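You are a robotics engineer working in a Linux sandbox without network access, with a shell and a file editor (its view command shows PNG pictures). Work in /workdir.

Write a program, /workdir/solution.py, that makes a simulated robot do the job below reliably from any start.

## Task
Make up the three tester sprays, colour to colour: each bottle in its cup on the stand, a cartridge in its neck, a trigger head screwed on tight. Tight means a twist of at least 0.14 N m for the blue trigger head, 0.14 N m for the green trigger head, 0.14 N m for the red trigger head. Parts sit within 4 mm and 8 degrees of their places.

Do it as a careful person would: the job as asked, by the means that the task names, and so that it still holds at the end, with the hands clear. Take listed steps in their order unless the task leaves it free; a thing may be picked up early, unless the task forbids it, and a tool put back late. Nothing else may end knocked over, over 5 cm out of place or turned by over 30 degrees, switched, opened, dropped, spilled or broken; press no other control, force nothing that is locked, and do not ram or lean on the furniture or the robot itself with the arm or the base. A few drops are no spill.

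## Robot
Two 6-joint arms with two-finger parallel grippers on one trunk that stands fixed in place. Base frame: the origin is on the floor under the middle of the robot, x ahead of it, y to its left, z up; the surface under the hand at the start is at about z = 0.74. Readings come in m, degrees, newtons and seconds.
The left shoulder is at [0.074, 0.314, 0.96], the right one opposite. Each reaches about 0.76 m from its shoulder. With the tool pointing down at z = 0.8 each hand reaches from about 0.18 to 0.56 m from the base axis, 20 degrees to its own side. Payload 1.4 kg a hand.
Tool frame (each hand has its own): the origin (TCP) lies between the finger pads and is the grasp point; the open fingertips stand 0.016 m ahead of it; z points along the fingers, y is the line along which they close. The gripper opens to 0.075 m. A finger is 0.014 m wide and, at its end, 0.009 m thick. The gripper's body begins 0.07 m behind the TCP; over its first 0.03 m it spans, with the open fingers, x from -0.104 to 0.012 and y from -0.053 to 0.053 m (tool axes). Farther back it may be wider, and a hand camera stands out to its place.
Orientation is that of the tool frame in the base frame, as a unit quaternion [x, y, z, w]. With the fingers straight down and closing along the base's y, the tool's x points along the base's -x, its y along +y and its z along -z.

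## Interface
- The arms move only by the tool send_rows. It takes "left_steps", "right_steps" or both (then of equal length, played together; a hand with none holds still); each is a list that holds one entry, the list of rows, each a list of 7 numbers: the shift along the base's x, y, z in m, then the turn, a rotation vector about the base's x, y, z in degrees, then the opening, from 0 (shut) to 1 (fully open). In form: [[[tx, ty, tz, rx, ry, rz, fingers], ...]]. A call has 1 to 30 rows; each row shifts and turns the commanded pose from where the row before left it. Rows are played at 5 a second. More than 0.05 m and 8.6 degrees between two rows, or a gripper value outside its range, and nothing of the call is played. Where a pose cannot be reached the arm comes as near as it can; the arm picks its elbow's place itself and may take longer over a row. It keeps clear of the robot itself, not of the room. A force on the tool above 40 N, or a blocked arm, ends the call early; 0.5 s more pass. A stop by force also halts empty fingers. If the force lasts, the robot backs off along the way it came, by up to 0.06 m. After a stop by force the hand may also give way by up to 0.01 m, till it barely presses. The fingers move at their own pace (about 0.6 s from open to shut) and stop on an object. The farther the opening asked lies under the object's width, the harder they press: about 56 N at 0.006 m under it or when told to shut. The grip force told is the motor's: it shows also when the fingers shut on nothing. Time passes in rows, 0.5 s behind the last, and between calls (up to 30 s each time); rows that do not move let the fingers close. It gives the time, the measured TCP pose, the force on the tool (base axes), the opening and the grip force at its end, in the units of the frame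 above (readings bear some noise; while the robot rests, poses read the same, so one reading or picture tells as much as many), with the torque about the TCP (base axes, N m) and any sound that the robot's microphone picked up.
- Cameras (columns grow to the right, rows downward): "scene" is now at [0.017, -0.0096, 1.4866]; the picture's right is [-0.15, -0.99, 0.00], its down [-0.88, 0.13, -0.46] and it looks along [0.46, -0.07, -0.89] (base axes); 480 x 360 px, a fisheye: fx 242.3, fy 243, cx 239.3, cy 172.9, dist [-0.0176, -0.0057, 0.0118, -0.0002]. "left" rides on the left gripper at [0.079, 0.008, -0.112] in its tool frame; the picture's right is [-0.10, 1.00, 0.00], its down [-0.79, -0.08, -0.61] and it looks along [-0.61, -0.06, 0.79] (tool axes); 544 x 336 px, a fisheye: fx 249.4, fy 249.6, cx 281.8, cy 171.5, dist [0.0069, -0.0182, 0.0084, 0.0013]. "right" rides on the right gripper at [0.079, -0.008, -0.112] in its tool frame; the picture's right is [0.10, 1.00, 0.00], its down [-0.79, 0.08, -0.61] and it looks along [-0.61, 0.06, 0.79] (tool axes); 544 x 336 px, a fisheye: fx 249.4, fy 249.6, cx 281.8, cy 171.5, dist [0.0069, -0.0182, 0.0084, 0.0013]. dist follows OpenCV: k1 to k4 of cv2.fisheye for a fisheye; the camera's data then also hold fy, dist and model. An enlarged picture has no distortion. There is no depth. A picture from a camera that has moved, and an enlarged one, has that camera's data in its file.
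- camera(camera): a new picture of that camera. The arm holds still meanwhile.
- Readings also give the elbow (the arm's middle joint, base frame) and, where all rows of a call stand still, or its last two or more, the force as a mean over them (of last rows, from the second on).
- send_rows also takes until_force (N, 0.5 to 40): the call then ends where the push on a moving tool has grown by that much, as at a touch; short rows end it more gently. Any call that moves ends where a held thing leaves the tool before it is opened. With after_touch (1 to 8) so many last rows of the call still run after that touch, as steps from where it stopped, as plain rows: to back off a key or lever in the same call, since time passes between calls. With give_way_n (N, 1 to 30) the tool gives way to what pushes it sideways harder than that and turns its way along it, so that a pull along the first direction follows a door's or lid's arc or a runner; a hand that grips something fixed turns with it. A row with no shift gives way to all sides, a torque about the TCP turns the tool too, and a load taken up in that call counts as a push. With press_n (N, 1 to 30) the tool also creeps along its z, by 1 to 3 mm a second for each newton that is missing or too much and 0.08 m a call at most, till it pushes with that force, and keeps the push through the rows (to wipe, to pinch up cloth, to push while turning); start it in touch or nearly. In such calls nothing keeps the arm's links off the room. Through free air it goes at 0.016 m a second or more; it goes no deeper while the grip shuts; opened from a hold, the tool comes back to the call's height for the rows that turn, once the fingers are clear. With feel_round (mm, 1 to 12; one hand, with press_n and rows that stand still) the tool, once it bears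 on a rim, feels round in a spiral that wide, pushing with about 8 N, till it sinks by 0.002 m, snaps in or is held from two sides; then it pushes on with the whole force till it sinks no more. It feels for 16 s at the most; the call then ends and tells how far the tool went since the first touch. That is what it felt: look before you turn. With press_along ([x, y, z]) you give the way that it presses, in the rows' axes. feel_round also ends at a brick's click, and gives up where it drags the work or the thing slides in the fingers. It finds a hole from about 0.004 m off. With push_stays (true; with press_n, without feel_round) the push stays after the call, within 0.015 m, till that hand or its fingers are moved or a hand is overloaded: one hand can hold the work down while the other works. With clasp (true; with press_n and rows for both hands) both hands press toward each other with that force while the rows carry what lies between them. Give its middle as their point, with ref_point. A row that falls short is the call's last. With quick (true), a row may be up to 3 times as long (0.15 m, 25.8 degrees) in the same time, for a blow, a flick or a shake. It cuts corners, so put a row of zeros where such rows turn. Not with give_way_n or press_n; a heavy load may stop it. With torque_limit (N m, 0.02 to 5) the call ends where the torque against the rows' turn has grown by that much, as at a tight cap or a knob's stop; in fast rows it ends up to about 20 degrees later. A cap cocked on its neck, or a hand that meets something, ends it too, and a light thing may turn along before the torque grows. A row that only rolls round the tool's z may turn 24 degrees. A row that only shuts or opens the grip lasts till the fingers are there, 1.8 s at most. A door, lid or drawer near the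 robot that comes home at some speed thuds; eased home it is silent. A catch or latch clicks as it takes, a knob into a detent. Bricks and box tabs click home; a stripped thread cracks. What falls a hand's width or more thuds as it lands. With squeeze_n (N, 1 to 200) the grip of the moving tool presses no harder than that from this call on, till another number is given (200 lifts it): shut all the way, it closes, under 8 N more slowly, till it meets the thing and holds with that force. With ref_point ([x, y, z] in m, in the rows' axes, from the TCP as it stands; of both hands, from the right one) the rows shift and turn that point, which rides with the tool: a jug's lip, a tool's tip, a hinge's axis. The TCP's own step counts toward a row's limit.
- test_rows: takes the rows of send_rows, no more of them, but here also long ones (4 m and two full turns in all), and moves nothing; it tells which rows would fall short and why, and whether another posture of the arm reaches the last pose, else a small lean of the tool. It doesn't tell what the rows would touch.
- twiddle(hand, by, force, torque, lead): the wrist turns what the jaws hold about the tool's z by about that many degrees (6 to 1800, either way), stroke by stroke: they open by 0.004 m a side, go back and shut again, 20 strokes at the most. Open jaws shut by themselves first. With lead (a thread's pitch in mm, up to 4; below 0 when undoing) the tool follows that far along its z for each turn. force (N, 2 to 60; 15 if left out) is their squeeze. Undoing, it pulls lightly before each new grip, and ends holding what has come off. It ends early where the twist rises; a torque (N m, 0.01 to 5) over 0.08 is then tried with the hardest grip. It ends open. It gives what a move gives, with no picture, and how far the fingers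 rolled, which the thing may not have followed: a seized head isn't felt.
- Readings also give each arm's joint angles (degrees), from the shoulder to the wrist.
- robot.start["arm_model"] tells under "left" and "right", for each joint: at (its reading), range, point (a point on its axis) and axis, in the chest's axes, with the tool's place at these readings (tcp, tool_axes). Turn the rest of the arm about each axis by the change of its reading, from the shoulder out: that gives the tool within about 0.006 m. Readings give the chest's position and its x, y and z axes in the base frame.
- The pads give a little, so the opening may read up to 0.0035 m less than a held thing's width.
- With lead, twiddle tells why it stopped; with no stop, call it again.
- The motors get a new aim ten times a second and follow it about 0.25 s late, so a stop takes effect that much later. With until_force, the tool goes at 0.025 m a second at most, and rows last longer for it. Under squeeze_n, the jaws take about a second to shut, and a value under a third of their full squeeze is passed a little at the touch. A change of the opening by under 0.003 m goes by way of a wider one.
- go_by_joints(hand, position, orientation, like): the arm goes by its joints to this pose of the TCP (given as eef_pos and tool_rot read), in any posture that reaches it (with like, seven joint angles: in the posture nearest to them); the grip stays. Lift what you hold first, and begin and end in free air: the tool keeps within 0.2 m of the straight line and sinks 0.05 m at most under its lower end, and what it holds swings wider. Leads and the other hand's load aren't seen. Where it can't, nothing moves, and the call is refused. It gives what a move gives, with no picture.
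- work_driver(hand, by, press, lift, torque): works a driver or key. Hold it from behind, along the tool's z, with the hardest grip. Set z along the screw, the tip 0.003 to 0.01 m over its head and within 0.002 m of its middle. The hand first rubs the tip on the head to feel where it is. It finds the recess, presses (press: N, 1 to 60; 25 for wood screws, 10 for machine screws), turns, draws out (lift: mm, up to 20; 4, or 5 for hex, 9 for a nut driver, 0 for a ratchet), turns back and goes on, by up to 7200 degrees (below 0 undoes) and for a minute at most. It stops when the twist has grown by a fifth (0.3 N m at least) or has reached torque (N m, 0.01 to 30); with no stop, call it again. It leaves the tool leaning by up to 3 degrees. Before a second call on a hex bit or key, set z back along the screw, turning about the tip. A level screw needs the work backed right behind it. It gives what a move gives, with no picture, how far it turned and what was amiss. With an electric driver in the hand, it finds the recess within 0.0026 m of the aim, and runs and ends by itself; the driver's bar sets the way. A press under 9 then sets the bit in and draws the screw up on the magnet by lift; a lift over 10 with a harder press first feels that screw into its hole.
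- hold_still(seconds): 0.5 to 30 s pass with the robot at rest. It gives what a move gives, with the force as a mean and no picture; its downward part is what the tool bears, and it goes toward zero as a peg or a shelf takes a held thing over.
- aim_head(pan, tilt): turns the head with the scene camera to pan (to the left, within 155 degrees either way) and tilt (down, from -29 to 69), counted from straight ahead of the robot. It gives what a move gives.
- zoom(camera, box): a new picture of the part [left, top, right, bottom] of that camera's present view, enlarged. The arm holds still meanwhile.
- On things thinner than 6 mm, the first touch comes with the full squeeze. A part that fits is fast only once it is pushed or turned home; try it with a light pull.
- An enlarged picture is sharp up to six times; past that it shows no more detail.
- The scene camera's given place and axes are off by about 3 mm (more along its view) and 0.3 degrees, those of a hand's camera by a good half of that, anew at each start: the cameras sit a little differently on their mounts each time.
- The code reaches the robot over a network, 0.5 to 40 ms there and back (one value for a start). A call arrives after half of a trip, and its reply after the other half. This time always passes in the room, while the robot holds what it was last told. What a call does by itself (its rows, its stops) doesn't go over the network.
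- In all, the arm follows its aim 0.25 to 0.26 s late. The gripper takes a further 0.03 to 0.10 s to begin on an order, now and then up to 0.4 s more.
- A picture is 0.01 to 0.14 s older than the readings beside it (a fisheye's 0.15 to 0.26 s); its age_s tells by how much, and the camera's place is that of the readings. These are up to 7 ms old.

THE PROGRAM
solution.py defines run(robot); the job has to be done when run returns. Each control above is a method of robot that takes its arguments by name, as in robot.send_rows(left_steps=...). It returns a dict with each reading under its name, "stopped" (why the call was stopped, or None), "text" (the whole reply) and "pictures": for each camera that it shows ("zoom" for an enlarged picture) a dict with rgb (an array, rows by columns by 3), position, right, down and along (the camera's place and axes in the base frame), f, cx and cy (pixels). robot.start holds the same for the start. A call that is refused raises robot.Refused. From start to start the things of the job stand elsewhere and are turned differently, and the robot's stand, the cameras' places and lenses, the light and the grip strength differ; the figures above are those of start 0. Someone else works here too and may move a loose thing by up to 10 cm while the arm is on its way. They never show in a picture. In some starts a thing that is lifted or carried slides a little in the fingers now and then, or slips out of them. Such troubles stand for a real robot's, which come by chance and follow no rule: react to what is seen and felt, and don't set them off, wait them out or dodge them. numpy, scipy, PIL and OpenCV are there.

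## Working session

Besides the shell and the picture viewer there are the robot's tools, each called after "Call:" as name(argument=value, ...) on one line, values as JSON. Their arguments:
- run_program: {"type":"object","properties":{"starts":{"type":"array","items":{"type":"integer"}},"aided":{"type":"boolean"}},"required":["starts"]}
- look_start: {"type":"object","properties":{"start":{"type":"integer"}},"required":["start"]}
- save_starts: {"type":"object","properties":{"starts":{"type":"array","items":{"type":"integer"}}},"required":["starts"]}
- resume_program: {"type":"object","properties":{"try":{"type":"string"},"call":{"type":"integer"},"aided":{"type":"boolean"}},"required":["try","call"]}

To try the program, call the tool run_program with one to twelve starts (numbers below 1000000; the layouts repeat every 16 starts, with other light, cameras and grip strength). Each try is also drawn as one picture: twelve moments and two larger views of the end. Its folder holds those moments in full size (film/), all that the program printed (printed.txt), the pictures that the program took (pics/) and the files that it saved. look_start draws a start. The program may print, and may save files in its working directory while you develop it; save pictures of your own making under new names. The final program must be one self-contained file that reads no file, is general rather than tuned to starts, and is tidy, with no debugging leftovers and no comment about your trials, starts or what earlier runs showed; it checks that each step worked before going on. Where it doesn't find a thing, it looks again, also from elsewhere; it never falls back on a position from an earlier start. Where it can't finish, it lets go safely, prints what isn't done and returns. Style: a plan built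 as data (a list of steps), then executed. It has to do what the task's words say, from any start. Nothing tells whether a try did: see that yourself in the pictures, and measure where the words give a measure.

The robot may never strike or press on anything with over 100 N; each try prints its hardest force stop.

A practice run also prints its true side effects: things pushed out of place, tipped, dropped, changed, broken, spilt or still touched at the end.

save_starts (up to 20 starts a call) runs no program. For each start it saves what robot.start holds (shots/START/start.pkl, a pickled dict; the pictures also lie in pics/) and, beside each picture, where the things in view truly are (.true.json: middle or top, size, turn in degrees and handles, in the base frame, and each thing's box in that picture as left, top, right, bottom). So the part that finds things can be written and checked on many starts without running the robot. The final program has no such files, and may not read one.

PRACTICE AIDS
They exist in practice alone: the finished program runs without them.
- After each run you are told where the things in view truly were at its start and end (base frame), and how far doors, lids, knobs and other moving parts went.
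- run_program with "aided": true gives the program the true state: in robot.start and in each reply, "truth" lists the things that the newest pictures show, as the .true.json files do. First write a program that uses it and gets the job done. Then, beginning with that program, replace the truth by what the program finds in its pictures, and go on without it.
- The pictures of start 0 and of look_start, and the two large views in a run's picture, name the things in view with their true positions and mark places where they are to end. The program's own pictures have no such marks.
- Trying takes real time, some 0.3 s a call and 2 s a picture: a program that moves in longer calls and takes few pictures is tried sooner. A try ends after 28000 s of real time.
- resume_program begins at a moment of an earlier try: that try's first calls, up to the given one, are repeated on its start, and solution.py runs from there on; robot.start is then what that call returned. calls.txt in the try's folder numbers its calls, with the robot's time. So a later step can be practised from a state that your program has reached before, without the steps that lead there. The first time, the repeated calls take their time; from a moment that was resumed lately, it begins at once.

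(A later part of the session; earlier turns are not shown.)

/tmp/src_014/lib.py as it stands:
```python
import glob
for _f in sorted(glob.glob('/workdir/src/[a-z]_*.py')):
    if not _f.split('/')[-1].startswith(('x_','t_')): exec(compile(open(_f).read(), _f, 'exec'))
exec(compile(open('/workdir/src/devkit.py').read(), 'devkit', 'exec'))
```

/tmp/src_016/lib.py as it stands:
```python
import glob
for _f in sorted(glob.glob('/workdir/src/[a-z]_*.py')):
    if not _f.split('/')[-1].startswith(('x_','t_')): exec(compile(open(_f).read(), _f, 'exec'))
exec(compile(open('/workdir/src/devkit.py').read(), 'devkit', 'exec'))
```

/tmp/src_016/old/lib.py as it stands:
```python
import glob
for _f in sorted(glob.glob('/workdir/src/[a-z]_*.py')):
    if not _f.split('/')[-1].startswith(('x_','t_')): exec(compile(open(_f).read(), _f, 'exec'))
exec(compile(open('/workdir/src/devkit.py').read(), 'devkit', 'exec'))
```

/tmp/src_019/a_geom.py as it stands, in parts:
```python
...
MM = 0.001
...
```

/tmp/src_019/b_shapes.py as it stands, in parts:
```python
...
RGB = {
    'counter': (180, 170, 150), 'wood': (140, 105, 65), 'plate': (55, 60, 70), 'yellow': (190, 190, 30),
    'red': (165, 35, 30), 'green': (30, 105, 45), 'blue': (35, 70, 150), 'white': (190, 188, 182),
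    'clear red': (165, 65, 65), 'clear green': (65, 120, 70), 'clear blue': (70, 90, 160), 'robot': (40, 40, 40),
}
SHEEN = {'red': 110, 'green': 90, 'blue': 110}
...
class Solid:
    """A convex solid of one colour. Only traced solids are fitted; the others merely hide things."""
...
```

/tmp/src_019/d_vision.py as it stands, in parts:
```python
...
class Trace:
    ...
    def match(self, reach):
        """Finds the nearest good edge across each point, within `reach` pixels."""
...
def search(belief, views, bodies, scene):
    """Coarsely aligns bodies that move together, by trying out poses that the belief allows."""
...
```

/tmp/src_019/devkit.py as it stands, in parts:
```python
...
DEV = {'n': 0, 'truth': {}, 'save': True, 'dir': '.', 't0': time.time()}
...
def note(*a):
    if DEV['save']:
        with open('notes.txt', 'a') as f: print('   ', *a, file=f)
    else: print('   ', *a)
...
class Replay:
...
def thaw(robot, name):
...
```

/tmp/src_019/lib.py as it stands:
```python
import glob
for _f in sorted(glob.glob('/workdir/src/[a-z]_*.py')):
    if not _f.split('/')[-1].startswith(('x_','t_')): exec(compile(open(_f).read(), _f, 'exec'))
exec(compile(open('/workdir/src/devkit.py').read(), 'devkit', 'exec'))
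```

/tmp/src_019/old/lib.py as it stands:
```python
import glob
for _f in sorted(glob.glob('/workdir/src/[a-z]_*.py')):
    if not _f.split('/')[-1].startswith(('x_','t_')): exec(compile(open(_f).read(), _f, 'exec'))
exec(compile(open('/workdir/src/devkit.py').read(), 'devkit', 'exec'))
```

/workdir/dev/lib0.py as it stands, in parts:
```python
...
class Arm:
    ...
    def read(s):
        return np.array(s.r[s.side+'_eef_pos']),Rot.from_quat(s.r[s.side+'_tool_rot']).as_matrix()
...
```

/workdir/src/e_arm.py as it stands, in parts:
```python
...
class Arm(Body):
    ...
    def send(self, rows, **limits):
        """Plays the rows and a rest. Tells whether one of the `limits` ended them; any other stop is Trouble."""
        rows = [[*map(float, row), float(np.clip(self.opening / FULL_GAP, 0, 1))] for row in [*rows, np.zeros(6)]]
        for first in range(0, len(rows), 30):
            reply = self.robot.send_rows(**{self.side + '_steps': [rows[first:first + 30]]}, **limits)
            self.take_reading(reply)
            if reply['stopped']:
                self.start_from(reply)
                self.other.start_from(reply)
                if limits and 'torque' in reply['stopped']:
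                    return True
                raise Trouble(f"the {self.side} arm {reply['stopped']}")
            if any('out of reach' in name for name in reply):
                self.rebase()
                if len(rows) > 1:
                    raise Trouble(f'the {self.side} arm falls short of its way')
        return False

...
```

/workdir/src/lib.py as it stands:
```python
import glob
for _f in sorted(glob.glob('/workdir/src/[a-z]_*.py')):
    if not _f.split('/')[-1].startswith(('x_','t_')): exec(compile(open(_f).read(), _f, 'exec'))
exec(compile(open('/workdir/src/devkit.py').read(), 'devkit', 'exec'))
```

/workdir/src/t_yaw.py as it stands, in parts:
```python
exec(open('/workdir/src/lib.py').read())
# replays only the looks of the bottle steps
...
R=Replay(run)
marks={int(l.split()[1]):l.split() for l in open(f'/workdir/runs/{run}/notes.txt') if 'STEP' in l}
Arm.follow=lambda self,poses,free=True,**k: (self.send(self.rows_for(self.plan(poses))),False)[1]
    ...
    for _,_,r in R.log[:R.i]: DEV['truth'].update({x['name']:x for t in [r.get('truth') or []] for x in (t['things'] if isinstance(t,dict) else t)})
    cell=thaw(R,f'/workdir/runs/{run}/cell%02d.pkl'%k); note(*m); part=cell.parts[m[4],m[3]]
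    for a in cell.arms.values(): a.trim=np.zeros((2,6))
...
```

View /tmp/m.png

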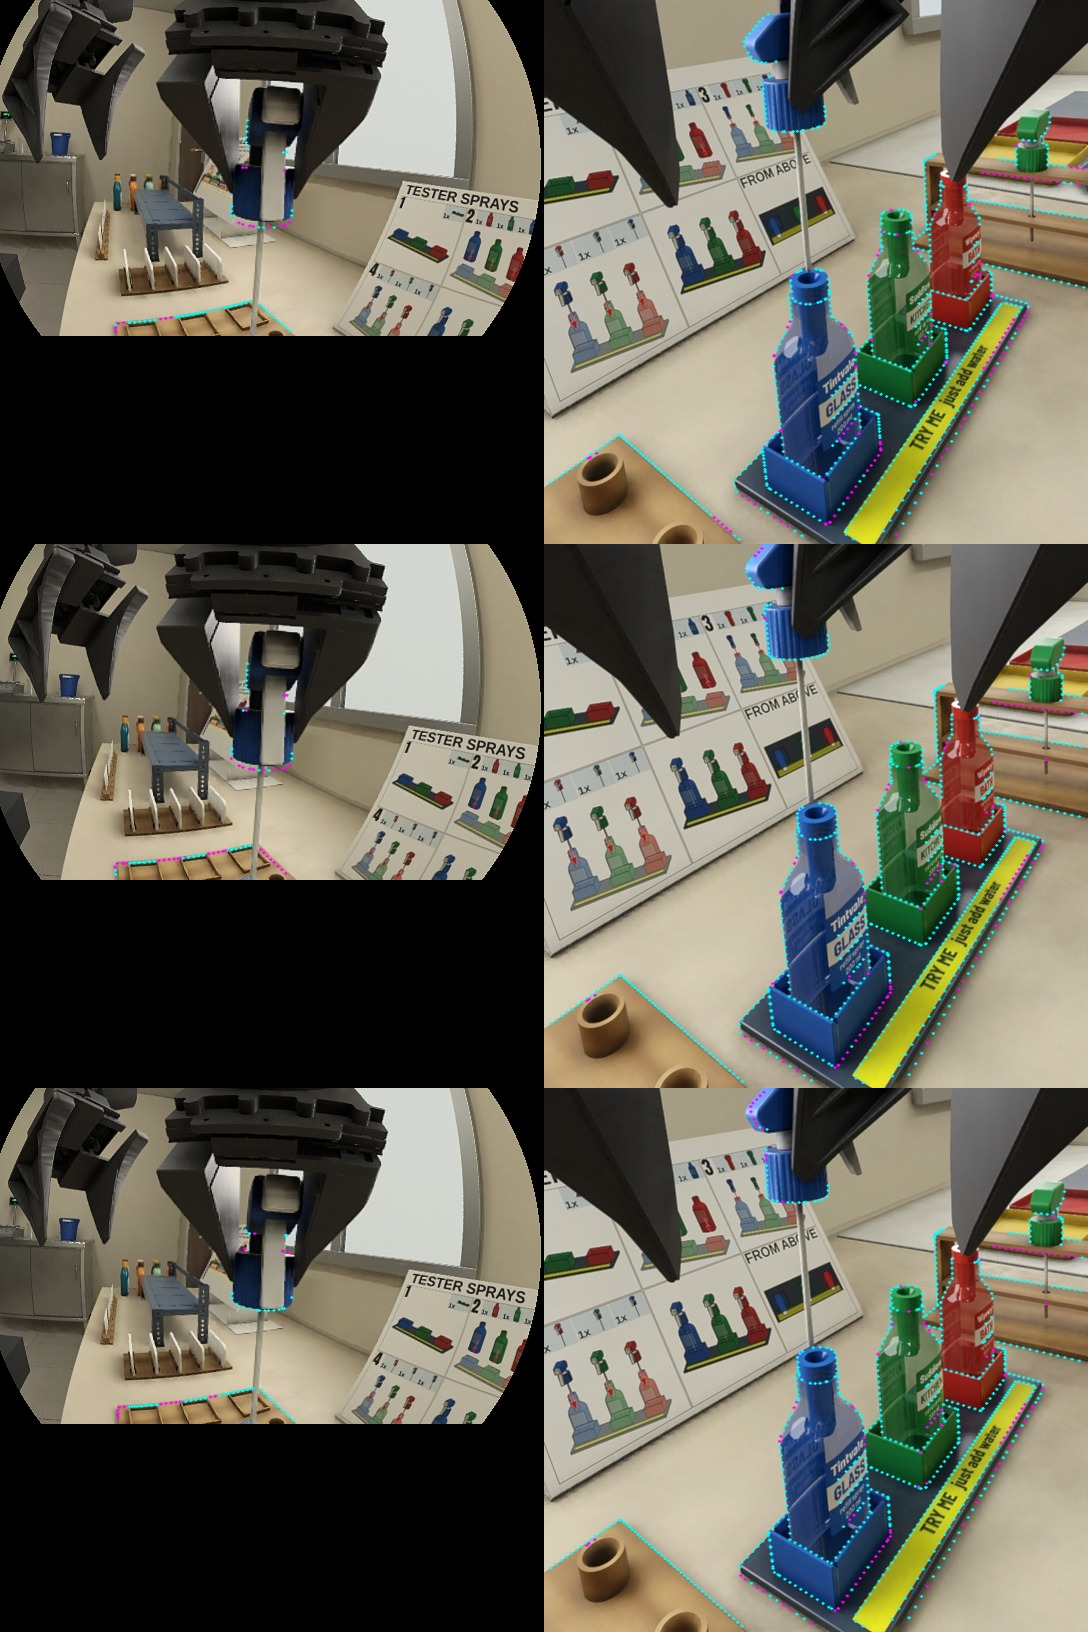

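```bash
cd /workdir/runs; grep -B6 -A1 -E "^    SLID" 023_*/notes.txt | grep -v -E "look|creep" | cut -c5-200; echo; grep -c PLAY 023_*/notes.txt | tr '\n' ' '
```

```text
start2004/notes.txt-    confirm 0.0 0.0 [('stand', 82), ('red cartridge', 71)] [0.89 0.83]
start2004/notes.txt-    confirm 0.7 0.0 [('stand', 82), ('red cartridge', 71)] [0.88 0.83]
start2004/notes.txt-    confirm 0.7 1.0 [('stand', 82), ('red cartridge', 86)] [0.88 0.86]
start2004/notes.txt:    SLID
start2004/notes.txt-    slid [ 0.7   0.42 -1.54  0.18  0.33  0.48] gap 21.9 [0.6 3.  1.1] dyaw 22 lean 0.8/1

start2004/notes.txt-    confirm 0.0 0.0 [('stand', 90), ('blue cartridge', 66)] [0.89 0.84]
start2004/notes.txt-    confirm 0.7 0.0 [('stand', 90), ('blue cartridge', 65)] [0.89 0.83]
start2004/notes.txt-    confirm 0.7 1.0 [('stand', 90), ('blue cartridge', 77)] [0.9  0.85]
start2004/notes.txt:    SLID
start2004/notes.txt-    slid [ 0.63 -0.16 -0.56 -3.74  0.88 -9.02] gap 23.5 [-0.5  1.5  1.4] dyaw 11 lean 1.1/3

start2005/notes.txt-    confirm 0.0 0.0 [('board', 79), ('green bottle', 64)] [0.85]
start2005/notes.txt-    confirm 0.7 0.0 [('board', 82), ('green bottle', 65)] [0.86]
start2005/notes.txt-    confirm 0.7 1.0 [('board', 84), ('green bottle', 72)] [0.86]
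start2005/notes.txt:    SLID
start2005/notes.txt-    part moved by [ 5.81 -2.48  1.49  0.19  0.81  0.19] [ 0.3  1.4 -0.4] dyaw -0 lean 0.4/0

start2005/notes.txt-    confirm 0.0 0.0 [('stand', 84), ('red cartridge', 67)] [0.88 0.84]
start2005/notes.txt-    confirm 0.7 0.0 [('stand', 84), ('red cartridge', 72)] [0.88 0.85]
start2005/notes.txt-    confirm 0.7 1.0 [('stand', 83), ('red cartridge', 91)] [0.9  0.86]
start2005/notes.txt:    SLID
start2005/notes.txt-    slid [ 1.6  -0.13 -0.24  4.91  1.4   5.99] gap 23.3 [-0.8 -0.6  1. ] dyaw 14 lean 1.1/0

start2005/notes.txt-    confirm 0.0 0.0 [('stand', 87), ('green cartridge', 57)] [0.87 0.83]
start2005/notes.txt-    confirm 0.7 0.0 [('stand', 89), ('green cartridge', 55)] [0.87 0.84]
start2005/notes.txt-    confirm 0.7 1.0 [('stand', 88), ('green cartridge', 71)] [0.88 0.86]
start2005/notes.txt:    SLID
start2005/notes.txt-    slid [ 1.12 -0.06 -0.93 -2.32  1.39 -4.84] gap 23.3 [-0.7 -1.2  1.6] dyaw -22 lean 1.6/2

start2005/notes.txt-    confirm 0.0 0.0 [('rack', 83), ('green head', 74)] [0.84]
start2005/notes.txt-    confirm 0.7 0.0 [('rack', 84), ('green head', 74)] [0.84]
start2005/notes.txt-    confirm 0.7 1.0 [('rack', 87), ('green head', 84)] [0.88]
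start2005/notes.txt:    SLID
start2005/notes.txt-    part moved by [-7.28  2.65  2.71 -2.58  0.89 -2.6 ] [ 1.6 -2.5 -1.3] dyaw 4 lean 2.4/0

start2005/notes.txt-    confirm 0.0 0.0 [('green head', 60)] [0.87]
start2005/notes.txt-    confirm 0.7 0.0 [('green head', 60)] [0.87]
start2005/notes.txt-    confirm 0.7 1.0 [('green head', 88)] [0.91]
start2005/notes.txt:    SLID
start2005/notes.txt-    part moved by [-1.22 -1.6  -1.1   2.74 -0.72  3.5 ] [ 2.1 -2.5 -0.1] dyaw 1 lean 0.8/0

start2006/notes.txt-    confirm 0.0 0.0 [('stand', 93), ('green cartridge', 62)] [0.9  0.88]
start2006/notes.txt-    confirm 0.7 0.0 [('stand', 94), ('green cartridge', 62)] [0.9  0.89]
start2006/notes.txt-    confirm 0.7 1.0 [('stand', 93), ('green cartridge', 75)] [0.9 0.9]
start2006/notes.txt:    SLID
start2006/notes.txt-    slid [ 0.99  0.11 -0.37 -2.46  0.91 -5.46] gap 23.2 [-4.4  1.6 -0. ] dyaw 5 lean 1.1/1

start2006/notes.txt-    confirm 0.0 0.0 [('stand', 93), ('blue cartridge', 67)] [0.89 0.88]
start2006/notes.txt-    confirm 0.7 0.0 [('stand', 93), ('blue cartridge', 70)] [0.89 0.88]
start2006/notes.txt-    confirm 0.7 1.0 [('stand', 92), ('blue cartridge', 81)] [0.89 0.91]
start2006/notes.txt:    SLID
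start2006/notes.txt-    slid [-1.79  0.24  0.12 -5.1  -0.96 -6.04] gap 23.2 [-6.8  0.7 -0.1] dyaw 7 lean 0.2/1

start2006/notes.txt-    confirm 0.0 0.0 [('stand', 93), ('blue cartridge', 74)] [0.91 0.86]
start2006/notes.txt-    confirm 0.7 0.0 [('stand', 93), ('blue cartridge', 73)] [0.92 0.86]
start2006/notes.txt-    confirm 0.7 1.0 [('stand', 93), ('blue cartridge', 86)] [0.91 0.89]
start2006/notes.txt:    SLID
start2006/notes.txt-    slid [ 1.13  0.27 -0.53  4.26  1.58  5.64] gap 23.2 [-5.   2.6  0.3] dyaw 1 lean 1.2/1

start2006/notes.txt-    confirm 0.0 0.0 [('stand', 93), ('blue cartridge', 73)] [0.9  0.87]
start2006/notes.txt-    confirm 0.7 0.0 [('stand', 93), ('blue cartridge', 71)] [0.9  0.86]
start2006/notes.txt-    confirm 0.7 1.0 [('stand', 93), ('blue cartridge', 90)] [0.9 0.9]
start2006/notes.txt:    SLID
start2006/notes.txt-    slid [-0.65 -0.06 -0.05  4.77 -0.93  5.05] gap 23.2 [-4.9  1.6  0.4] dyaw -6 lean 0.9/1

start2007/notes.txt-    confirm 0.0 0.0 [('stand', 92), ('blue cartridge', 66)] [0.93 0.82]
start2007/notes.txt-    confirm 0.7 0.0 [('stand', 93), ('blue cartridge', 67)] [0.94 0.83]
start2007/notes.txt-    confirm 0.7 1.0 [('stand', 92), ('blue cartridge', 85)] [0.93 0.86]
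start2007/notes.txt:    SLID
start2007/notes.txt-    slid [-1.14  0.77 -1.02 -2.48 -1.35 -3.95] gap 23.5 [-4.2  4.8  1. ] dyaw 4 lean 1.7/1

start2008/notes.txt-    confirm 0.0 0.0 [('stand', 84), ('red cartridge', 71)] [0.85 0.86]
start2008/notes.txt-    confirm 0.7 0.0 [('stand', 84), ('red cartridge', 72)] [0.86 0.86]
start2008/notes.txt-    confirm 0.7 1.0 [('stand', 85), ('red cartridge', 81)] [0.87 0.88]
start2008/notes.txt:    SLID
start2008/notes.txt-    slid [ 0.52  0.08 -0.83 -3.29 -0.3  -5.13] gap 22.8 [-2.3 -4.1  1.4] dyaw 5 lean 0.6/1

start2008/notes.txt-    confirm 0.0 0.0 [('stand', 85), ('red cartridge', 68)] [0.85 0.87]
start2008/notes.txt-    confirm 0.7 0.0 [('stand', 85), ('red cartridge', 66)] [0.85 0.86]
start2008/notes.txt-    confirm 0.7 1.0 [('stand', 84), ('red cartridge', 81)] [0.86 0.87]
start2008/notes.txt:    SLID
start2008/notes.txt-    slid [ 0.47  0.18 -0.27  1.85  0.56  2.75] gap 22.8 [-2.8 -3.9  1.6] dyaw 2 lean 0.8/2

start2008/notes.txt-    confirm 0.0 0.0 [('stand', 89), ('green cartridge', 61)] [0.89 0.85]
start2008/notes.txt-    confirm 0.7 0.0 [('stand', 90), ('green cartridge', 63)] [0.89 0.86]
start2008/notes.txt-    confirm 0.7 1.0 [('stand', 89), ('green cartridge', 86)] [0.91 0.87]
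start2008/notes.txt:    SLID
start2008/notes.txt-    slid [ 0.19  0.06 -0.55  3.12 -0.38  6.23] gap 23.3 [-2.2 -2.2  0.7] dyaw -5 lean 0.5/1

start2009/notes.txt-    confirm 0.0 0.0 [('red bottle', 66)] [0.82]
start2009/notes.txt-    confirm 0.7 0.0 [('red bottle', 68)] [0.83]
start2009/notes.txt-    confirm 0.7 1.0 [('red bottle', 73)] [0.84]
start2009/notes.txt:    SLID
start2009/notes.txt-    part moved by [-1.54  1.52  2.46 -0.45 -0.25  0.11] [-3.9  2.2 -1.1] dyaw -0 lean 0.4/0

start2009/notes.txt-    confirm 0.0 0.0 [('board', 82), ('green bottle', 72)] [0.84]
start2009/notes.txt-    confirm 0.7 0.0 [('board', 85), ('green bottle', 73)] [0.87]
start2009/notes.txt-    confirm 0.7 1.0 [('board', 91), ('green bottle', 85)] [0.94]
start2009/notes.txt:    SLID
start2009/notes.txt-    part moved by [ 2.57  3.17  2.41 -0.05  0.05  0.32] [-4.   3.6 -0.8] dyaw -0 lean 0.5/0

start2009/notes.txt-    confirm 0.0 0.0 [('stand', 84), ('green cartridge', 70)] [0.89 0.78]
start2009/notes.txt-    confirm 0.7 0.0 [('stand', 85), ('green cartridge', 63)] [0.89 0.81]
start2009/notes.txt-    confirm 0.7 1.0 [('stand', 85), ('green cartridge', 83)] [0.9  0.83]
start2009/notes.txt:    SLID
start2009/notes.txt-    slid [  0.74  -0.95   0.42  -3.92  -0.55 -10.18] gap 23.3 [-2.4  1.6  1. ] dyaw 11 lean 0.8/1

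start2009/notes.txt-    confirm 0.0 0.0 [('stand', 78), ('green head', 17)] [0.36 0.82]
start2009/notes.txt-    confirm 0.7 0.0 [('stand', 80), ('green head', 57)] [0.68 0.83]
start2009/notes.txt-    PLAY
start2009/notes.txt-    confirm 0.7 1.0 [('stand', 81), ('green head', 81)] [0.77 0.83]
start2009/notes.txt:    SLID
start2009/notes.txt-    slid [-3.99 -0.07  0.01 -0.02 -1.98 -0.34] gap 34.1 [2.6 5.6 0.4] dyaw 7 lean 8.2/8

start2009/notes.txt-    confirm 0.0 0.0 [('stand', 79), ('green head', 53)] [0.69 0.82]
start2009/notes.txt-    confirm 0.7 0.0 [('stand', 83), ('green head', 55)] [0.72 0.85]
start2009/notes.txt-    confirm 0.7 1.0 [('stand', 83), ('green head', 68)] [0.74 0.85]
start2009/notes.txt:    SLID
start2009/notes.txt-    slid [ 3.46 -0.08 -4.44  0.16  4.92 -0.09] gap 34.1 [ 1.8 -0.5 -1.2] dyaw 7 lean 4.3/2

start2009/notes.txt-    confirm 0.0 0.0 [('stand', 84), ('green head', 56)] [0.75 0.85]
start2009/notes.txt-    confirm 0.7 0.0 [('stand', 83), ('green head', 61)] [0.73 0.85]
start2009/notes.txt-    confirm 0.7 1.0 [('stand', 83), ('green head', 81)] [0.75 0.86]
start2009/notes.txt:    SLID
start2009/notes.txt-    slid [-1.89 -0.11  1.14 -0.01 -2.93  0.15] gap 34.1 [ 0.  -0.8 -0.9] dyaw 7 lean 2.7/3

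start2010/notes.txt-    confirm 0.0 0.0 [('board', 82), ('red bottle', 64)] [0.8]
start2010/notes.txt-    confirm 0.7 0.0 [('board', 84), ('red bottle', 62)] [0.86]
start2010/notes.txt-    confirm 0.7 1.0 [('board', 85), ('red bottle', 67)] [0.87]
start2010/notes.txt:    SLID
start2010/notes.txt-    part moved by [ 4.5  -3.28 -1.82  1.28  0.61  0.81] [-5.1  1.6 -0.1] dyaw -1 lean 0.5/0

start2010/notes.txt-    confirm 0.0 0.0 [('stand', 87), ('red cartridge', 65)] [0.8  0.86]
start2010/notes.txt-    confirm 0.7 0.0 [('stand', 87), ('red cartridge', 65)] [0.81 0.87]
start2010/notes.txt-    confirm 0.7 1.0 [('stand', 87), ('red cartridge', 80)] [0.83 0.88]
start2010/notes.txt:    SLID
start2010/notes.txt-    slid [ 1.27 -0.02 -0.04 -1.39  0.33 -2.11] gap 23.6 [-6.1 -0.7  1. ] dyaw -23 lean 0.6/0

start2010/notes.txt-    confirm 0.0 0.0 [('stand', 91), ('green cartridge', 64)] [0.88 0.87]
start2010/notes.txt-    confirm 0.7 0.0 [('stand', 90), ('green cartridge', 64)] [0.88 0.86]
start2010/notes.txt-    confirm 0.7 1.0 [('stand', 90), ('green cartridge', 80)] [0.88 0.9 ]
start2010/notes.txt:    SLID
start2010/notes.txt-    slid [-0.78  0.07 -0.22  1.31 -0.72  3.68] gap 23.2 [-3.7  0.3  0.2] dyaw -2 lean 0.8/2

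start2010/notes.txt-    confirm 0.0 0.0 [('stand', 89), ('blue cartridge', 71)] [0.9  0.85]
start2010/notes.txt-    confirm 0.7 0.0 [('stand', 90), ('blue cartridge', 71)] [0.91 0.83]
start2010/notes.txt-    confirm 0.7 1.0 [('stand', 89), ('blue cartridge', 88)] [0.9  0.86]
start2010/notes.txt:    SLID
start2010/notes.txt-    slid [ 0.49  0.22 -1.05 -4.34 -0.24 -9.02] gap 23.9 [-3.9  1.6 -0.4] dyaw 13 lean 0.3/2

start2011/notes.txt-    confirm 0.0 0.0 [('stand', 89), ('red cartridge', 61)] [0.82 0.9 ]
start2011/notes.txt-    confirm 0.7 0.0 [('stand', 88), ('red cartridge', 69)] [0.83 0.89]
start2011/notes.txt-    confirm 0.7 1.0 [('stand', 89), ('red cartridge', 77)] [0.84 0.91]
start2011/notes.txt:    SLID
start2011/notes.txt-    slid [ 0.22  0.18  0.51 -4.22 -0.42 -5.06] gap 23.7 [-2.3  4.6  1.1] dyaw 7 lean 1.1/1

start2011/notes.txt-    confirm 0.0 0.0 [('stand', 90), ('red cartridge', 61)] [0.86 0.89]
start2011/notes.txt-    confirm 0.7 0.0 [('stand', 89), ('red cartridge', 60)] [0.85 0.89]
start2011/notes.txt-    confirm 0.7 1.0 [('stand', 88), ('red cartridge', 84)] [0.87 0.9 ]
start2011/notes.txt:    SLID
start2011/notes.txt-    slid [ 0.79  0.57 -0.08  1.62  0.19  2.53] gap 23.6 [-2.8  4.9  1.4] dyaw 4 lean 0.8/1

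start2012/notes.txt-    confirm 0.0 0.0 [('stand', 82), ('red cartridge', 71)] [0.87 0.85]
start2012/notes.txt-    confirm 0.7 0.0 [('stand', 83), ('red cartridge', 74)] [0.89 0.85]
start2012/notes.txt-    confirm 0.7 1.0 [('stand', 83), ('red cartridge', 91)] [0.92 0.86]
start2012/notes.txt:    SLID
start2012/notes.txt-    slid [0.31 0.41 0.23 7.35 0.71 6.83] gap 22.8 [-3.6 -2.   0.8] dyaw -10 lean 0.9/1

start2012/notes.txt-    confirm 0.0 0.0 [('stand', 88), ('green cartridge', 70)] [0.86 0.88]
start2012/notes.txt-    confirm 0.7 0.0 [('stand', 89), ('green cartridge', 71)] [0.87 0.88]
start2012/notes.txt-    confirm 0.7 1.0 [('stand', 89), ('green cartridge', 87)] [0.88 0.9 ]
start2012/notes.txt:    SLID
start2012/notes.txt-    slid [ 0.08  0.09 -0.03 -3.38  0.08 -6.83] gap 23.3 [-2.3 -1.3  0.7] dyaw 13 lean 0.2/1

start2012/notes.txt-    confirm 0.0 0.0 [('stand', 91), ('blue cartridge', 67)] [0.91 0.85]
start2012/notes.txt-    confirm 0.7 0.0 [('stand', 91), ('blue cartridge', 67)] [0.91 0.84]
start2012/notes.txt-    confirm 0.7 1.0 [('stand', 91), ('blue cartridge', 83)] [0.9  0.87]
start2012/notes.txt:    SLID
start2012/notes.txt-    slid [ 0.88 -0.28 -0.72  4.61  0.5   9.49] gap 23.7 [-2.1 -1.4  0.3] dyaw -9 lean 0.7/2

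start2012/notes.txt-    confirm 0.0 0.0 [('stand', 91), ('blue cartridge', 71)] [0.91 0.85]
start2012/notes.txt-    confirm 0.7 0.0 [('stand', 92), ('blue cartridge', 67)] [0.91 0.85]
start2012/notes.txt-    confirm 0.7 1.0 [('stand', 91), ('blue cartridge', 83)] [0.91 0.87]
start2012/notes.txt:    SLID
start2012/notes.txt-    slid [-0.37  0.3  -0.23 -1.65 -1.49 -3.06] gap 23.7 [-2.4 -1.5  0.3] dyaw -6 lean 1.4/2

start2013/notes.txt-    confirm 0.0 0.0 [('stand', 90), ('blue cartridge', 64)] [0.9  0.86]
start2013/notes.txt-    confirm 0.7 0.0 [('stand', 90), ('blue cartridge', 68)] [0.9  0.87]
start2013/notes.txt-    confirm 0.7 1.0 [('stand', 90), ('blue cartridge', 80)] [0.91 0.88]
start2013/notes.txt:    SLID
start2013/notes.txt-    slid [-0.47  0.55 -0.03  0.78 -1.51  2.29] gap 23.7 [-2.3 -1.7  0.8] dyaw -1 lean 1.5/1

start2013/notes.txt-    confirm 0.0 0.0 [('stand', 86), ('blue head', 75)] [0.55 0.87]
start2013/notes.txt-    confirm 0.7 0.0 [('stand', 85), ('blue head', 45)] [0.73 0.84]
start2013/notes.txt-    confirm 0.7 1.0 [('stand', 86), ('blue head', 70)] [0.79 0.86]
start2013/notes.txt:    SLID
start2013/notes.txt-    slid [-4.14  0.02 -0.48  0.5  -4.76  0.47] gap 33.9 [-2.7 -0.5 -0.3] dyaw -3 lean 4.4/1

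start2014/notes.txt-    confirm 0.0 0.0 [('stand', 91), ('blue cartridge', 65)] [0.92 0.83]
start2014/notes.txt-    confirm 0.7 0.0 [('stand', 91), ('blue cartridge', 66)] [0.92 0.83]
start2014/notes.txt-    confirm 0.7 1.0 [('stand', 92), ('blue cartridge', 90)] [0.92 0.86]
start2014/notes.txt:    SLID
start2014/notes.txt-    slid [-0.19  0.63 -0.54  2.98 -1.58  7.86] gap 23.4 [-1.7  2.4  1.2] dyaw -14 lean 1.7/1

start2014/notes.txt-    confirm 0.0 0.0 [('stand', 90), ('blue cartridge', 68)] [0.92 0.82]
start2014/notes.txt-    confirm 0.7 0.0 [('stand', 91), ('blue cartridge', 68)] [0.92 0.82]
start2014/notes.txt-    confirm 0.7 1.0 [('stand', 91), ('blue cartridge', 87)] [0.92 0.85]
start2014/notes.txt:    SLID
start2014/notes.txt-    slid [ 0.5  -0.07 -0.42  3.11 -0.14  6.79] gap 23.4 [-1.5  2.5  1.5] dyaw -21 lean 0.3/2

start2015/notes.txt-    confirm 0.0 0.0 [('green bottle', 74)] [0.79]
start2015/notes.txt-    confirm 0.7 0.0 [('green bottle', 74)] [0.83]
start2015/notes.txt-    confirm 0.7 1.0 [('green bottle', 77)] [0.83]
start2015/notes.txt:    SLID
start2015/notes.txt-    part moved by [ 1.62  1.87 -1.75 -0.56 -0.2  -0.79] [-1.7  2.6  0.2] dyaw -1 lean 0.5/0

start2015/notes.txt-    confirm 0.0 0.0 [('stand', 81), ('red cartridge', 55)] [0.84 0.83]
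start2015/notes.txt-    confirm 0.7 0.0 [('stand', 81), ('red cartridge', 62)] [0.85 0.84]
start2015/notes.txt-    confirm 0.7 1.0 [('stand', 80), ('red cartridge', 68)] [0.84 0.84]
start2015/notes.txt:    SLID
start2015/notes.txt-    slid [ 1.97  0.23 -0.06 -2.8   0.95 -3.  ] gap 23.7 [0.4 1.5 0.8] dyaw 5 lean 0.5/1

start2015/notes.txt-    confirm 0.0 0.0 [('stand', 86), ('green cartridge', 67)] [0.9  0.81]
start2015/notes.txt-    confirm 0.7 0.0 [('stand', 85), ('green cartridge', 66)] [0.9  0.83]
start2015/notes.txt-    confirm 0.7 1.0 [('stand', 85), ('green cartridge', 83)] [0.9  0.84]
start2015/notes.txt:    SLID
start2015/notes.txt-    slid [-0.8   0.61  0.03  1.42 -1.26  4.91] gap 22.7 [-0.2  1.7  1. ] dyaw -5 lean 1.5/1

start2015/notes.txt-    confirm 0.0 0.0 [('stand', 84), ('green cartridge', 64)] [0.88 0.82]
start2015/notes.txt-    confirm 0.7 0.0 [('stand', 84), ('green cartridge', 61)] [0.88 0.81]
start2015/notes.txt-    confirm 0.7 1.0 [('stand', 84), ('green cartridge', 77)] [0.89 0.83]
start2015/notes.txt:    SLID
start2015/notes.txt-    slid [-0.38  0.21  0.16 -2.69 -0.92 -4.97] gap 23.1 [-0.2  2.3  1. ] dyaw 2 lean 0.8/1

start2015/notes.txt-    confirm 0.0 0.0 [('stand', 86), ('green cartridge', 67)] [0.89 0.83]
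start2015/notes.txt-    confirm 0.7 0.0 [('stand', 86), ('green cartridge', 67)] [0.89 0.83]
start2015/notes.txt-    confirm 0.7 1.0 [('stand', 86), ('green cartridge', 83)] [0.89 0.85]
start2015/notes.txt:    SLID
start2015/notes.txt-    slid [ 0.42  0.2  -0.31  1.3   0.59  3.44] gap 23.1 [-0.4  2.   0.7] dyaw -2 lean 0.4/1

start2015/notes.txt-    confirm 0.0 0.0 [('stand', 86), ('green head', 70)] [0.83 0.86]
start2015/notes.txt-    confirm 0.7 0.0 [('stand', 86), ('green head', 72)] [0.85 0.85]
start2015/notes.txt-    confirm 0.7 1.0 [('stand', 86), ('green head', 85)] [0.85 0.87]
start2015/notes.txt:    SLID
start2015/notes.txt-    slid [-1.56 -0.07  1.27  0.25 -2.31  0.31] gap 34.1 [ 0.1  1.6 -0.6] dyaw 1 lean 2.3/2

023_start2004/notes.txt:1 023_start2005/notes.txt:6 023_start2006/notes.txt:1 023_start2007/notes.txt:1 023_start2008/notes.txt:2 023_start2009/notes.txt:7 023_start2010/notes.txt:5 023_start2011/notes.txt:0 023_start2012/notes.txt:3 023_start2013/notes.txt:2 023_start2014/notes.txt:2 023_start2015/notes.txt:2 
```

```bash
cd /workdir/runs; python3 - <<'EOF'
import re,glob,numpy as np
for f in sorted(glob.glob('02[0-3]_*/notes.txt')):
    step=''
    for i,l in enumerate(open(f)):
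        if 'STEP' in l: step=' '.join(l.split()[1:5])
        m=re.match(r'\s+slid \[(.*?)\] gap (\S+) (.*)',l)
        if m:
            v=np.array(m[1].split(),float)
            t=re.search(r'lean ([\d.]+)/(\d+)',m[3])
            if np.abs(v[:3]).max()>2.5 or abs(v[4])>2.5 or t and abs(float(t[1])-int(t[2]))>1.6: print(f[:13],i+1,step,v,m[2],m[3])
EOF
```

```text
023_start2004 218 4 transfer green cartridge [ 1.43  0.02 -1.26  0.3  -0.33  0.96] 22.0 [ 0.   3.  -0.9] dyaw 3 lean 0.2/2
023_start2004 245 4 transfer green cartridge [-0.01  0.04  0.    0.36 -0.04  0.85] 21.9 [0.4 3.5 0.9] dyaw 1 lean 0.3/2
023_start2004 257 4 transfer green cartridge [-0.06  0.02  0.05  0.25 -0.01  0.54] 21.9 [-0.3  2.8  0.8] dyaw 1 lean 0.3/2
023_start2004 330 5 transfer blue cartridge [ 0.63 -0.16 -0.56 -3.74  0.88 -9.02] 23.5 [-0.5  1.5  1.4] dyaw 11 lean 1.1/3
023_start2005 231 4 transfer green cartridge [ 0.07 -0.   -0.04  0.71  0.    1.55] 23.3 [ 0.1 -1.8  1.4] dyaw -28 lean 0.3/2
023_start2006 170 3 transfer red cartridge [-0.17 -0.05  0.14 -0.01 -0.27 -0.14] 23.6 [-5.   1.5  0.9] dyaw 2 lean 0.2/2
023_start2009 137 2 transfer blue bottle [ 3.95  1.38 -0.46 -1.27  1.13 -1.33] 25.5 [-3.3  2.5  0. ] dyaw 1 lean 1.6/1
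023_start2009 336 6 transfer blue head [-2.55 -0.19  0.74  0.78 -0.46  0.69] 33.7 [-5.3 -0.4 -4.3] dyaw -1 lean 2.0/2
023_start2009 428 8 transfer green head [ 1.87  0.19  0.86 -0.97  0.43 -1.48] 34.1 [ 1.4 -1.5 -5.7] dyaw 6 lean 2.1/0
023_start2009 441 8 transfer green head [-3.99 -0.07  0.01 -0.02 -1.98 -0.34] 34.1 [2.6 5.6 0.4] dyaw 7 lean 8.2/8
023_start2009 489 8 transfer green head [ 3.46 -0.08 -4.44  0.16  4.92 -0.09] 34.1 [ 1.8 -0.5 -1.2] dyaw 7 lean 4.3/2
023_start2009 498 8 transfer green head [-1.89 -0.11  1.14 -0.01 -2.93  0.15] 34.1 [ 0.  -0.8 -0.9] dyaw 7 lean 2.7/3
023_start2010 271 4 transfer green cartridge [-0.31  0.21  0.26 -1.25 -0.43 -2.2 ] 23.2 [-3.6  0.5  0. ] dyaw 1 lean 0.3/2
023_start2010 300 5 transfer blue cartridge [ 0.46  1.45 -0.43 -2.58 -1.12 -2.28] 23.9 [-3.4  0.5  0.4] dyaw 3 lean 2.0/0
023_start2010 310 5 transfer blue cartridge [ 0.49  0.22 -1.05 -4.34 -0.24 -9.02] 23.9 [-3.9  1.6 -0.4] dyaw 13 lean 0.3/2
023_start2010 319 5 transfer blue cartridge [-0.18  0.01  0.16  0.21 -0.08  0.36] 23.9 [-4.   0.7  0.2] dyaw 13 lean 0.2/2
023_start2011 231 4 transfer green cartridge [-0.09  0.03 -0.03 -0.   -0.36 -0.07] 22.2 [-3.4  5.6 -0.1] dyaw -15 lean 0.7/3
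023_start2011 241 4 transfer green cartridge [ 0.01  0.04  0.02  0.07 -0.06  0.17] 22.2 [-3.7  6.   0.5] dyaw -15 lean 0.3/2
023_start2011 278 5 transfer blue cartridge [-0.11  0.05 -0.18 -0.13 -0.18 -0.2 ] 23.8 [-4.   4.7  0.2] dyaw 2 lean 0.2/2
023_start2011 288 5 transfer blue cartridge [-0.12  0.   -0.02  0.   -0.13  0.04] 23.8 [-3.5  4.5  0.5] dyaw 1 lean 0.2/2
023_start2012 39 0 transfer red bottle [-2.72 -0.81  2.07 -1.09 -1.58 -1.4 ] 25.5 [-4.   1.2 -1.2] dyaw 1 lean 2.2/0
023_start2012 323 6 transfer blue head [-3.02 -0.08  0.16  3.27 -2.32  3.36] 34.2 [ -3.9  -2.8 -10.2] dyaw -5 lean 0.8/2
023_start2013 236 4 transfer green cartridge [-0.35 -0.02  0.06 -0.17 -0.4  -0.49] 23.0 [-2.6 -1.8  0.2] dyaw -3 lean 0.1/2
023_start2013 326 6 transfer blue head [-4.14  0.02 -0.48  0.5  -4.76  0.47] 33.9 [-2.7 -0.5 -0.3] dyaw -3 lean 4.4/1
023_start2014 46 0 transfer red bottle [-1.26 -2.74  0.25 -1.01 -0.69 -2.98] 26.3 [-4.1  4.5 -1.6] dyaw 3 lean 1.2/2
023_start2014 126 2 transfer blue bottle [ 2.75 -0.05 -0.53  0.41  0.55  0.7 ] 25.2 [-1.2  1.3  0.4] dyaw -1 lean 1.1/1
023_start2014 177 3 transfer red cartridge [ 0.14  0.04 -0.03 -0.01  0.02  0.03] 23.3 [-3.   1.   0.7] dyaw -3 lean 0.1/2
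023_start2014 216 4 transfer green cartridge [-0.17  0.04 -0.05 -0.17 -0.   -0.37] 23.2 [-2.5  1.1 -0.1] dyaw -1 lean 0.3/2
023_start2014 301 5 transfer blue cartridge [ 0.5  -0.07 -0.42  3.11 -0.14  6.79] 23.4 [-1.5  2.5  1.5] dyaw -21 lean 0.3/2
023_start2015 38 0 transfer red bottle [-0.73 -2.59  0.17  0.99 -0.7  -0.39] 25.7 [0.3 2.4 1. ] dyaw 0 lean 1.1/1
023_start2015 166 3 transfer red cartridge [-3.08  0.08  0.03 -0.21 -0.92 -0.29] 23.7 [-1.5  2.5 -0.5] dyaw 1 lean 1.0/2
023_start2015 251 4 transfer green cartridge [-0.07  0.15  0.06  0.28  0.05  0.74] 23.1 [0.1 1.9 1.1] dyaw 1 lean 0.1/2
023_start2015 344 6 transfer blue head [-1.17 -0.12  1.56  0.06 -0.46  0.07] 34.0 [-3.  -1.4 -6.2] dyaw -1 lean 2.7/1
```

```bash
cd /workdir/src; rm -rf /tmp/src_023; cp -r /workdir/src /tmp/src_023; cat > t_tube.py <<'EOF'
exec(open('/workdir/src/lib.py').read())
mode=sys.argv[1]
if mode=='tube':
    RGB['tube']=(125,124,120); SHEEN['tube']=125
    _ps=part_shape
    def part_shape(kind,colour):
        s=_ps(kind,colour)
        if kind=='head': s[-1]=Solid(s[-1].corners/MM,'tube')
        return s
for run in sys.argv[2:]:
    d='/tmp/rp_%s_%s'%(mode,run); os.makedirs(d,exist_ok=True); os.chdir(d); open('notes.txt','w')
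    R=Replay(run)
    marks={int(l.split()[1]):l.split() for l in open(f'/workdir/runs/{run}/notes.txt') if 'STEP' in l}
    for k in (6,8,10):
        if k not in marks: continue
        m=marks[k]; R.i=int(m[-1]); R.last=[r for n,_,r in R.log[:R.i] if n=='send_rows'][-1]
        for _,_,r in R.log[:R.i]: DEV['truth'].update({x['name']:x for t in [r.get('truth') or []] for x in (t['things'] if isinstance(t,dict) else t)})
        cell=thaw(R,f'/workdir/runs/{run}/cell%02d.pkl'%k); note(*m)
        end=int(marks[k+1][-1]) if k+1 in marks else len(R.log); full=R.log; R.log=full[:end]
        try: globals()[m[2]](cell,cell.parts[m[4],m[3]])
        except Exception as t: note('END',repr(t))
        R.log=full
EOF
(OMP_NUM_THREADS=1 python3 t_tube.py tube 023_start2013 023_start2009 023_start2015 023_start2004 &
OMP_NUM_THREADS=1 python3 t_tube.py tube 023_start2012 023_start2005 023_start2010 023_start2007; wait) 2>&1 | tail -5
for r in 2013 2009 2015 2012; do echo == $r; grep -E "STEP|slid|END|confirm" /tmp/rp_tube_023_start$r/notes.txt | cut -c1-130 | sed -e 's/\[\x27//g' | head -24; done
```

```text
== 2013
    STEP 6 transfer blue head clock 356.5 call 207
    confirm 0.0 0.0 [('rack', 91), ('blue head', 100)] [0.9]
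    confirm 0.0 0.0 [('rack', 91), ('blue head', 100)] [0.9]
    confirm 0.0 0.0 [('blue head', 88)] [0.82]
    confirm 0.0 0.0 [('stand', 82), ('blue head', 89)] [0.93 0.82]
    slid [ 0.73 -0.19  0.72  0.99 -0.98  0.57] gap 33.9 [-3.9  0.8  1.6] dyaw -1 lean 0.3/0
    confirm 0.0 0.0 [('stand', 84), ('blue head', 91)] [0.75 0.85]
    confirm 0.7 0.0 [('stand', 86), ('blue head', 77)] [0.9  0.83]
    slid [-0.59 -0.    0.2  -0.29 -0.41 -0.19] gap 33.9 [-2.8 -2.3 -0.8] dyaw -1 lean 0.9/1
    END KeyError('right')
    STEP 8 transfer green head clock 494.3 call 285
    END Trouble('the right arm finds no free way to [ 0.43 -0.27  0.95]')
    STEP 10 transfer red head clock 601.8 call 339
    END Trouble('neither hand gets at the red head')
== 2009
    STEP 6 transfer blue head clock 388.4 call 205
    confirm 0.0 0.0 [('rack', 96), ('blue head', 97)] [0.9]
    confirm 0.0 0.0 [('rack', 88), ('blue head', 100)] [0.86]
    confirm 0.0 0.0 [('blue head', 85)] [0.82]
    confirm 0.0 0.0 [('stand', 84), ('blue head', 95)] [0.89 0.86]
    slid [-2.53 -0.29  0.81  0.89 -0.68  0.52] gap 33.7 [-5.  -0.5 -4.4] dyaw -1 lean 1.9/2
    confirm 0.0 0.0 [('stand', 84), ('blue head', 89)] [0.71 0.85]
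    confirm 0.7 0.0 [('stand', 84), ('blue head', 69)] [0.88 0.81]
    confirm 0.7 1.0 [('stand', 84), ('blue head', 90)] [0.89 0.85]
    slid [ 1.48 -0.06 -2.26 -0.17  0.62 -0.14] gap 33.7 [-3.6  0.5 -1.1] dyaw -2 lean 1.1/2
    confirm 0.0 0.0 [('stand', 85), ('blue head', 92)] [0.88 0.86]
    slid [-0.44 -0.03  0.55  0.96  0.01  0.84] gap 33.7 [-3.7  0.5 -1.8] dyaw -3 lean 0.1/1
    confirm 0.0 0.0 [('stand', 85), ('blue head', 89)] [0.91 0.86]
    slid [ 0.03 -0.01 -0.07  0.25 -0.02  0.23] gap 33.7 [-3.1  0.6 -0.8] dyaw -4 lean 0.2/1
    END Trouble('the right arm falls short of its way')
    STEP 8 transfer green head clock 447.4 call 239
    END Trouble('the left arm falls short of its way')
    STEP 10 transfer red head clock 879.9 call 441
    confirm 0.0 0.0 [('rack', 89), ('red head', 74)] [0.85]
    confirm 0.7 0.0 [('rack', 92), ('red head', 90)] [0.87]
    confirm 0.0 0.0 [('red head', 68)] [0.77]
    confirm 0.7 0.0 [('red head', 85)] [0.81]
    confirm 0.0 0.0 [('stand', 78), ('red head', 59)] [0.72 0.76]
    confirm 0.7 0.0 [('stand', 79), ('red head', 58)] [0.72 0.75]
== 2015
    STEP 6 transfer blue head clock 430.2 call 212
    confirm 0.0 0.0 [('rack', 95), ('blue head', 93)] [0.91]
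    confirm 0.0 0.0 [('blue head', 80)] [0.83]
    confirm 0.0 0.0 [('stand', 80), ('blue head', 85)] [0.87 0.8 ]
    slid [-1.05 -0.08  1.44  0.09 -0.17  0.08] gap 34.0 [-3.3 -1.5 -6.1] dyaw -1 lean 3.0/1
    confirm 0.0 0.0 [('stand', 83), ('blue head', 65)] [0.39 0.79]
    confirm 0.7 0.0 [('stand', 85), ('blue head', 93)] [0.86 0.85]
    slid [ 0.33 -0.01 -0.31 -0.24 -0.13 -0.41] gap 34.0 [-0.2  1.5  0. ] dyaw -0 lean 1.4/1
    confirm 0.0 0.0 [('stand', 86), ('blue head', 91)] [0.87 0.85]
    slid [ 0.09  0.   -0.1   0.05 -0.11  0.04] gap 34.0 [-0.3  1.3  0.1] dyaw -0 lean 0.4/1
    confirm 0.0 0.0 [('blue head', 92)] [0.9  0.88]
    STEP 8 transfer green head clock 572.6 call 279
    confirm 0.0 0.0 [('rack', 94), ('green head', 98)] [0.92]
    confirm 0.0 0.0 [('green head', 87)] [0.88]
    confirm 0.0 0.0 [('stand', 83), ('green head', 62)] [0.8 0.8]
    confirm 0.7 0.0 [('stand', 84), ('green head', 63)] [0.83 0.8 ]
    confirm 0.7 1.0 [('stand', 84), ('green head', 64)] [0.84 0.8 ]
    slid [ 0.37  0.08  0.43 -0.07 -0.42 -0.37] gap 33.9 [1.1 3.9 1.1] dyaw 1 lean 1.2/1
    confirm 0.0 0.0 [('stand', 86), ('green head', 66)] [0.83 0.81]
    confirm 0.7 0.0 [('stand', 86), ('green head', 73)] [0.82 0.84]
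    confirm 0.7 1.0 [('stand', 86), ('green head', 68)] [0.82 0.82]
    slid [-0.32  0.01 -0.27  0.12  0.65  0.22] gap 34.1 [-1.2  0.6 -0.3] dyaw 1 lean 1.1/2
    confirm 0.0 0.0 [('stand', 84), ('green head', 71)] [0.78 0.83]
    confirm 0.7 0.0 [('stand', 83), ('green head', 71)] [0.78 0.82]
== 2012
    STEP 6 transfer blue head clock 395.5 call 205
    confirm 0.0 0.0 [('rack', 87), ('blue head', 94)] [0.87]
    confirm 0.0 0.0 [('blue head', 39)] [0.4]
    confirm 0.7 0.0 [('blue head', 85)] [0.84]
    confirm 0.0 0.0 [('stand', 89), ('blue head', 74)] [0.94 0.83]
    confirm 0.7 0.0 [('stand', 88), ('blue head', 74)] [0.93 0.83]
    confirm 0.7 1.0 [('stand', 88), ('blue head', 77)] [0.93 0.85]
    slid [-2.7   0.05  0.29 -0.03 -0.72 -0.14] gap 34.2 [ -3.6  -2.9 -11.6] dyaw 0 lean 2.3/2
    confirm 0.0 0.0 [('stand', 86), ('blue head', 73)] [0.42 0.83]
    confirm 0.7 0.0 [('stand', 88), ('blue head', 70)] [0.96 0.82]
    confirm 0.7 1.0 [('stand', 89), ('blue head', 88)] [0.97 0.88]
    slid [ 1.91 -0.05 -3.19  3.44 -0.23  3.54] gap 34.1 [-2.3 -3.5 -1.7] dyaw -5 lean 0.2/1
    confirm 0.0 0.0 [('stand', 88), ('blue head', 79)] [0.96 0.85]
    slid [ 0.07  0.   -0.59  0.22 -0.16  0.21] gap 34.1 [-2.3 -4.2 -1.7] dyaw -6 lean 0.1/1
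    confirm 0.0 0.0 [('stand', 87), ('blue head', 80)] [0.91 0.84]
    slid [ 0.01  0.01 -0.09  0.07 -0.03  0.08] gap 34.1 [-1.7 -4.6 -1.4] dyaw -6 lean 0.6/1
    END IndexError('list index out of range')
    STEP 8 transfer green head clock 534.8 call 264
    confirm 0.0 0.0 [('rack', 94), ('green head', 95)] [0.93]
    confirm 0.0 0.0 [('green head', 73)] [0.86]
    confirm 0.7 0.0 [('green head', 76)] [0.86]
    confirm 0.0 0.0 [('stand', 91), ('green head', 81)] [0.86 0.86]
    slid [-0.43  0.09 -0.43 -0.37  0.04 -0.38] gap 33.9 [-3.6 -0.3 -1.3] dyaw 1 lean 0.1/0
    confirm 0.0 0.0 [('stand', 90), ('green head', 69)] [0.87 0.85]
```

```bash
cd /workdir; grep -E "look|slid" /tmp/rp_tube_023_start2015/notes.txt | sed -n 1,30p | cut -c1-110; python3 - <<'EOF'
import re,numpy as np,glob
for mode in ('base','tube'):
    E=[];M=[]
    for r in (2013,2009,2015,2004,2012,2005,2010,2007):
        f=f'/tmp/rp_tube_023_start{r}/notes.txt' if mode=='tube' else f'/workdir/runs/023_start{r}/notes.txt'
        step=''
        for l in open(f):
            if 'STEP' in l: step=l
            if 'transfer' in step and 'head' in step:
                t=re.search(r'slid.*lean ([\d.]+)/(\d+)',l)
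                if t: E.append(float(t[1])-int(t[2]))
                t=re.search(r"confirm 0.0 0.0 \[\('stand', \d+\), \('\w+ head', (\d+)",l)
                if t: M.append(int(t[1]))
    E=np.array(E); print(mode,len(E),E.mean().round(2),E.std().round(2),np.abs(E).max(),np.percentile(M,[5,25,50,75]))
EOF
```

```text
    look 30 right [bcup:58] 78s
    look 31 right [] 79s
    look 32 right+leftZ [gbot:66 bcar:60 gcar:68 bhea:85 ghea:62 rhea:66] 81s
    slid [-1.05 -0.08  1.44  0.09 -0.17  0.08] gap 34.0 [-3.3 -1.5 -6.1] dyaw -1 lean 3.0/1
    look 33 right+leftZ [boa:16 bcar:65 bhea:65 ghea:60 rhea:67] 83s
    look 34 right+leftZ [bhea:93 ghea:60 rhea:67] 85s
    slid [ 0.33 -0.01 -0.31 -0.24 -0.13 -0.41] gap 34.0 [-0.2  1.5  0. ] dyaw -0 lean 1.4/1
    look 35 right+leftZ [bhea:91 ghea:50] 87s
    slid [ 0.09  0.   -0.1   0.05 -0.11  0.04] gap 34.0 [-0.3  1.3  0.1] dyaw -0 lean 0.4/1
    look 36 right+leftZ [ghea:52] 90s
    look 37 right [] 93s
    look 38 right [] 94s
    look 39 right+leftZ [gbot:50 ghea:62 rhea:47] 96s
    look 40 right+leftZ [gbot:60 gcar:68 ghea:63 rhea:43] 98s
    look 41 right+leftZ [gbot:60 gcar:66 ghea:64 rhea:43] 100s
    slid [ 0.37  0.08  0.43 -0.07 -0.42 -0.37] gap 33.9 [1.1 3.9 1.1] dyaw 1 lean 1.2/1
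    look 42 right+leftZ [gbot:65 ghea:66 rhea:40] 101s
    look 43 right+leftZ [gbot:66 ghea:73 rhea:45] 104s
    look 44 right+leftZ [bcup:69 gbot:66 ghea:68 rhea:45] 107s
    slid [-0.32  0.01 -0.27  0.12  0.65  0.22] gap 34.1 [-1.2  0.6 -0.3] dyaw 1 lean 1.1/2
    look 45 right+leftZ [bcup:54 ghea:71 rhea:40] 109s
    look 46 right+leftZ [bcup:54 gbot:68 rbot:68 ghea:71 rhea:40] 112s
    look 47 right+leftZ [bcup:59 gbot:68 ghea:72 rhea:45] 114s
    slid [-0.68 -0.01  0.16  0.21 -0.56  0.44] gap 34.1 [-0.3  0.7 -0.3] dyaw -1 lean 0.8/1
    look 48 right+leftZ [] 116s
    look 49 right [] 118s
    look 50 right [] 119s
    look 51 right+leftZ [bbot:61 rhea:74] 120s
    look 52 right+leftZ [bbot:63 rhea:74] 123s
    look 53 right+leftZ [rac:56 rcup:56 bbot:55 bhea:50 ghea:38 rhea:65] 126s
base 72 -0.1 0.82 3.4000000000000004 [53.   73.75 82.   91.25]
tube 59 0.04 1.13 7.7 [21.4 74.  81.  86. ]
```

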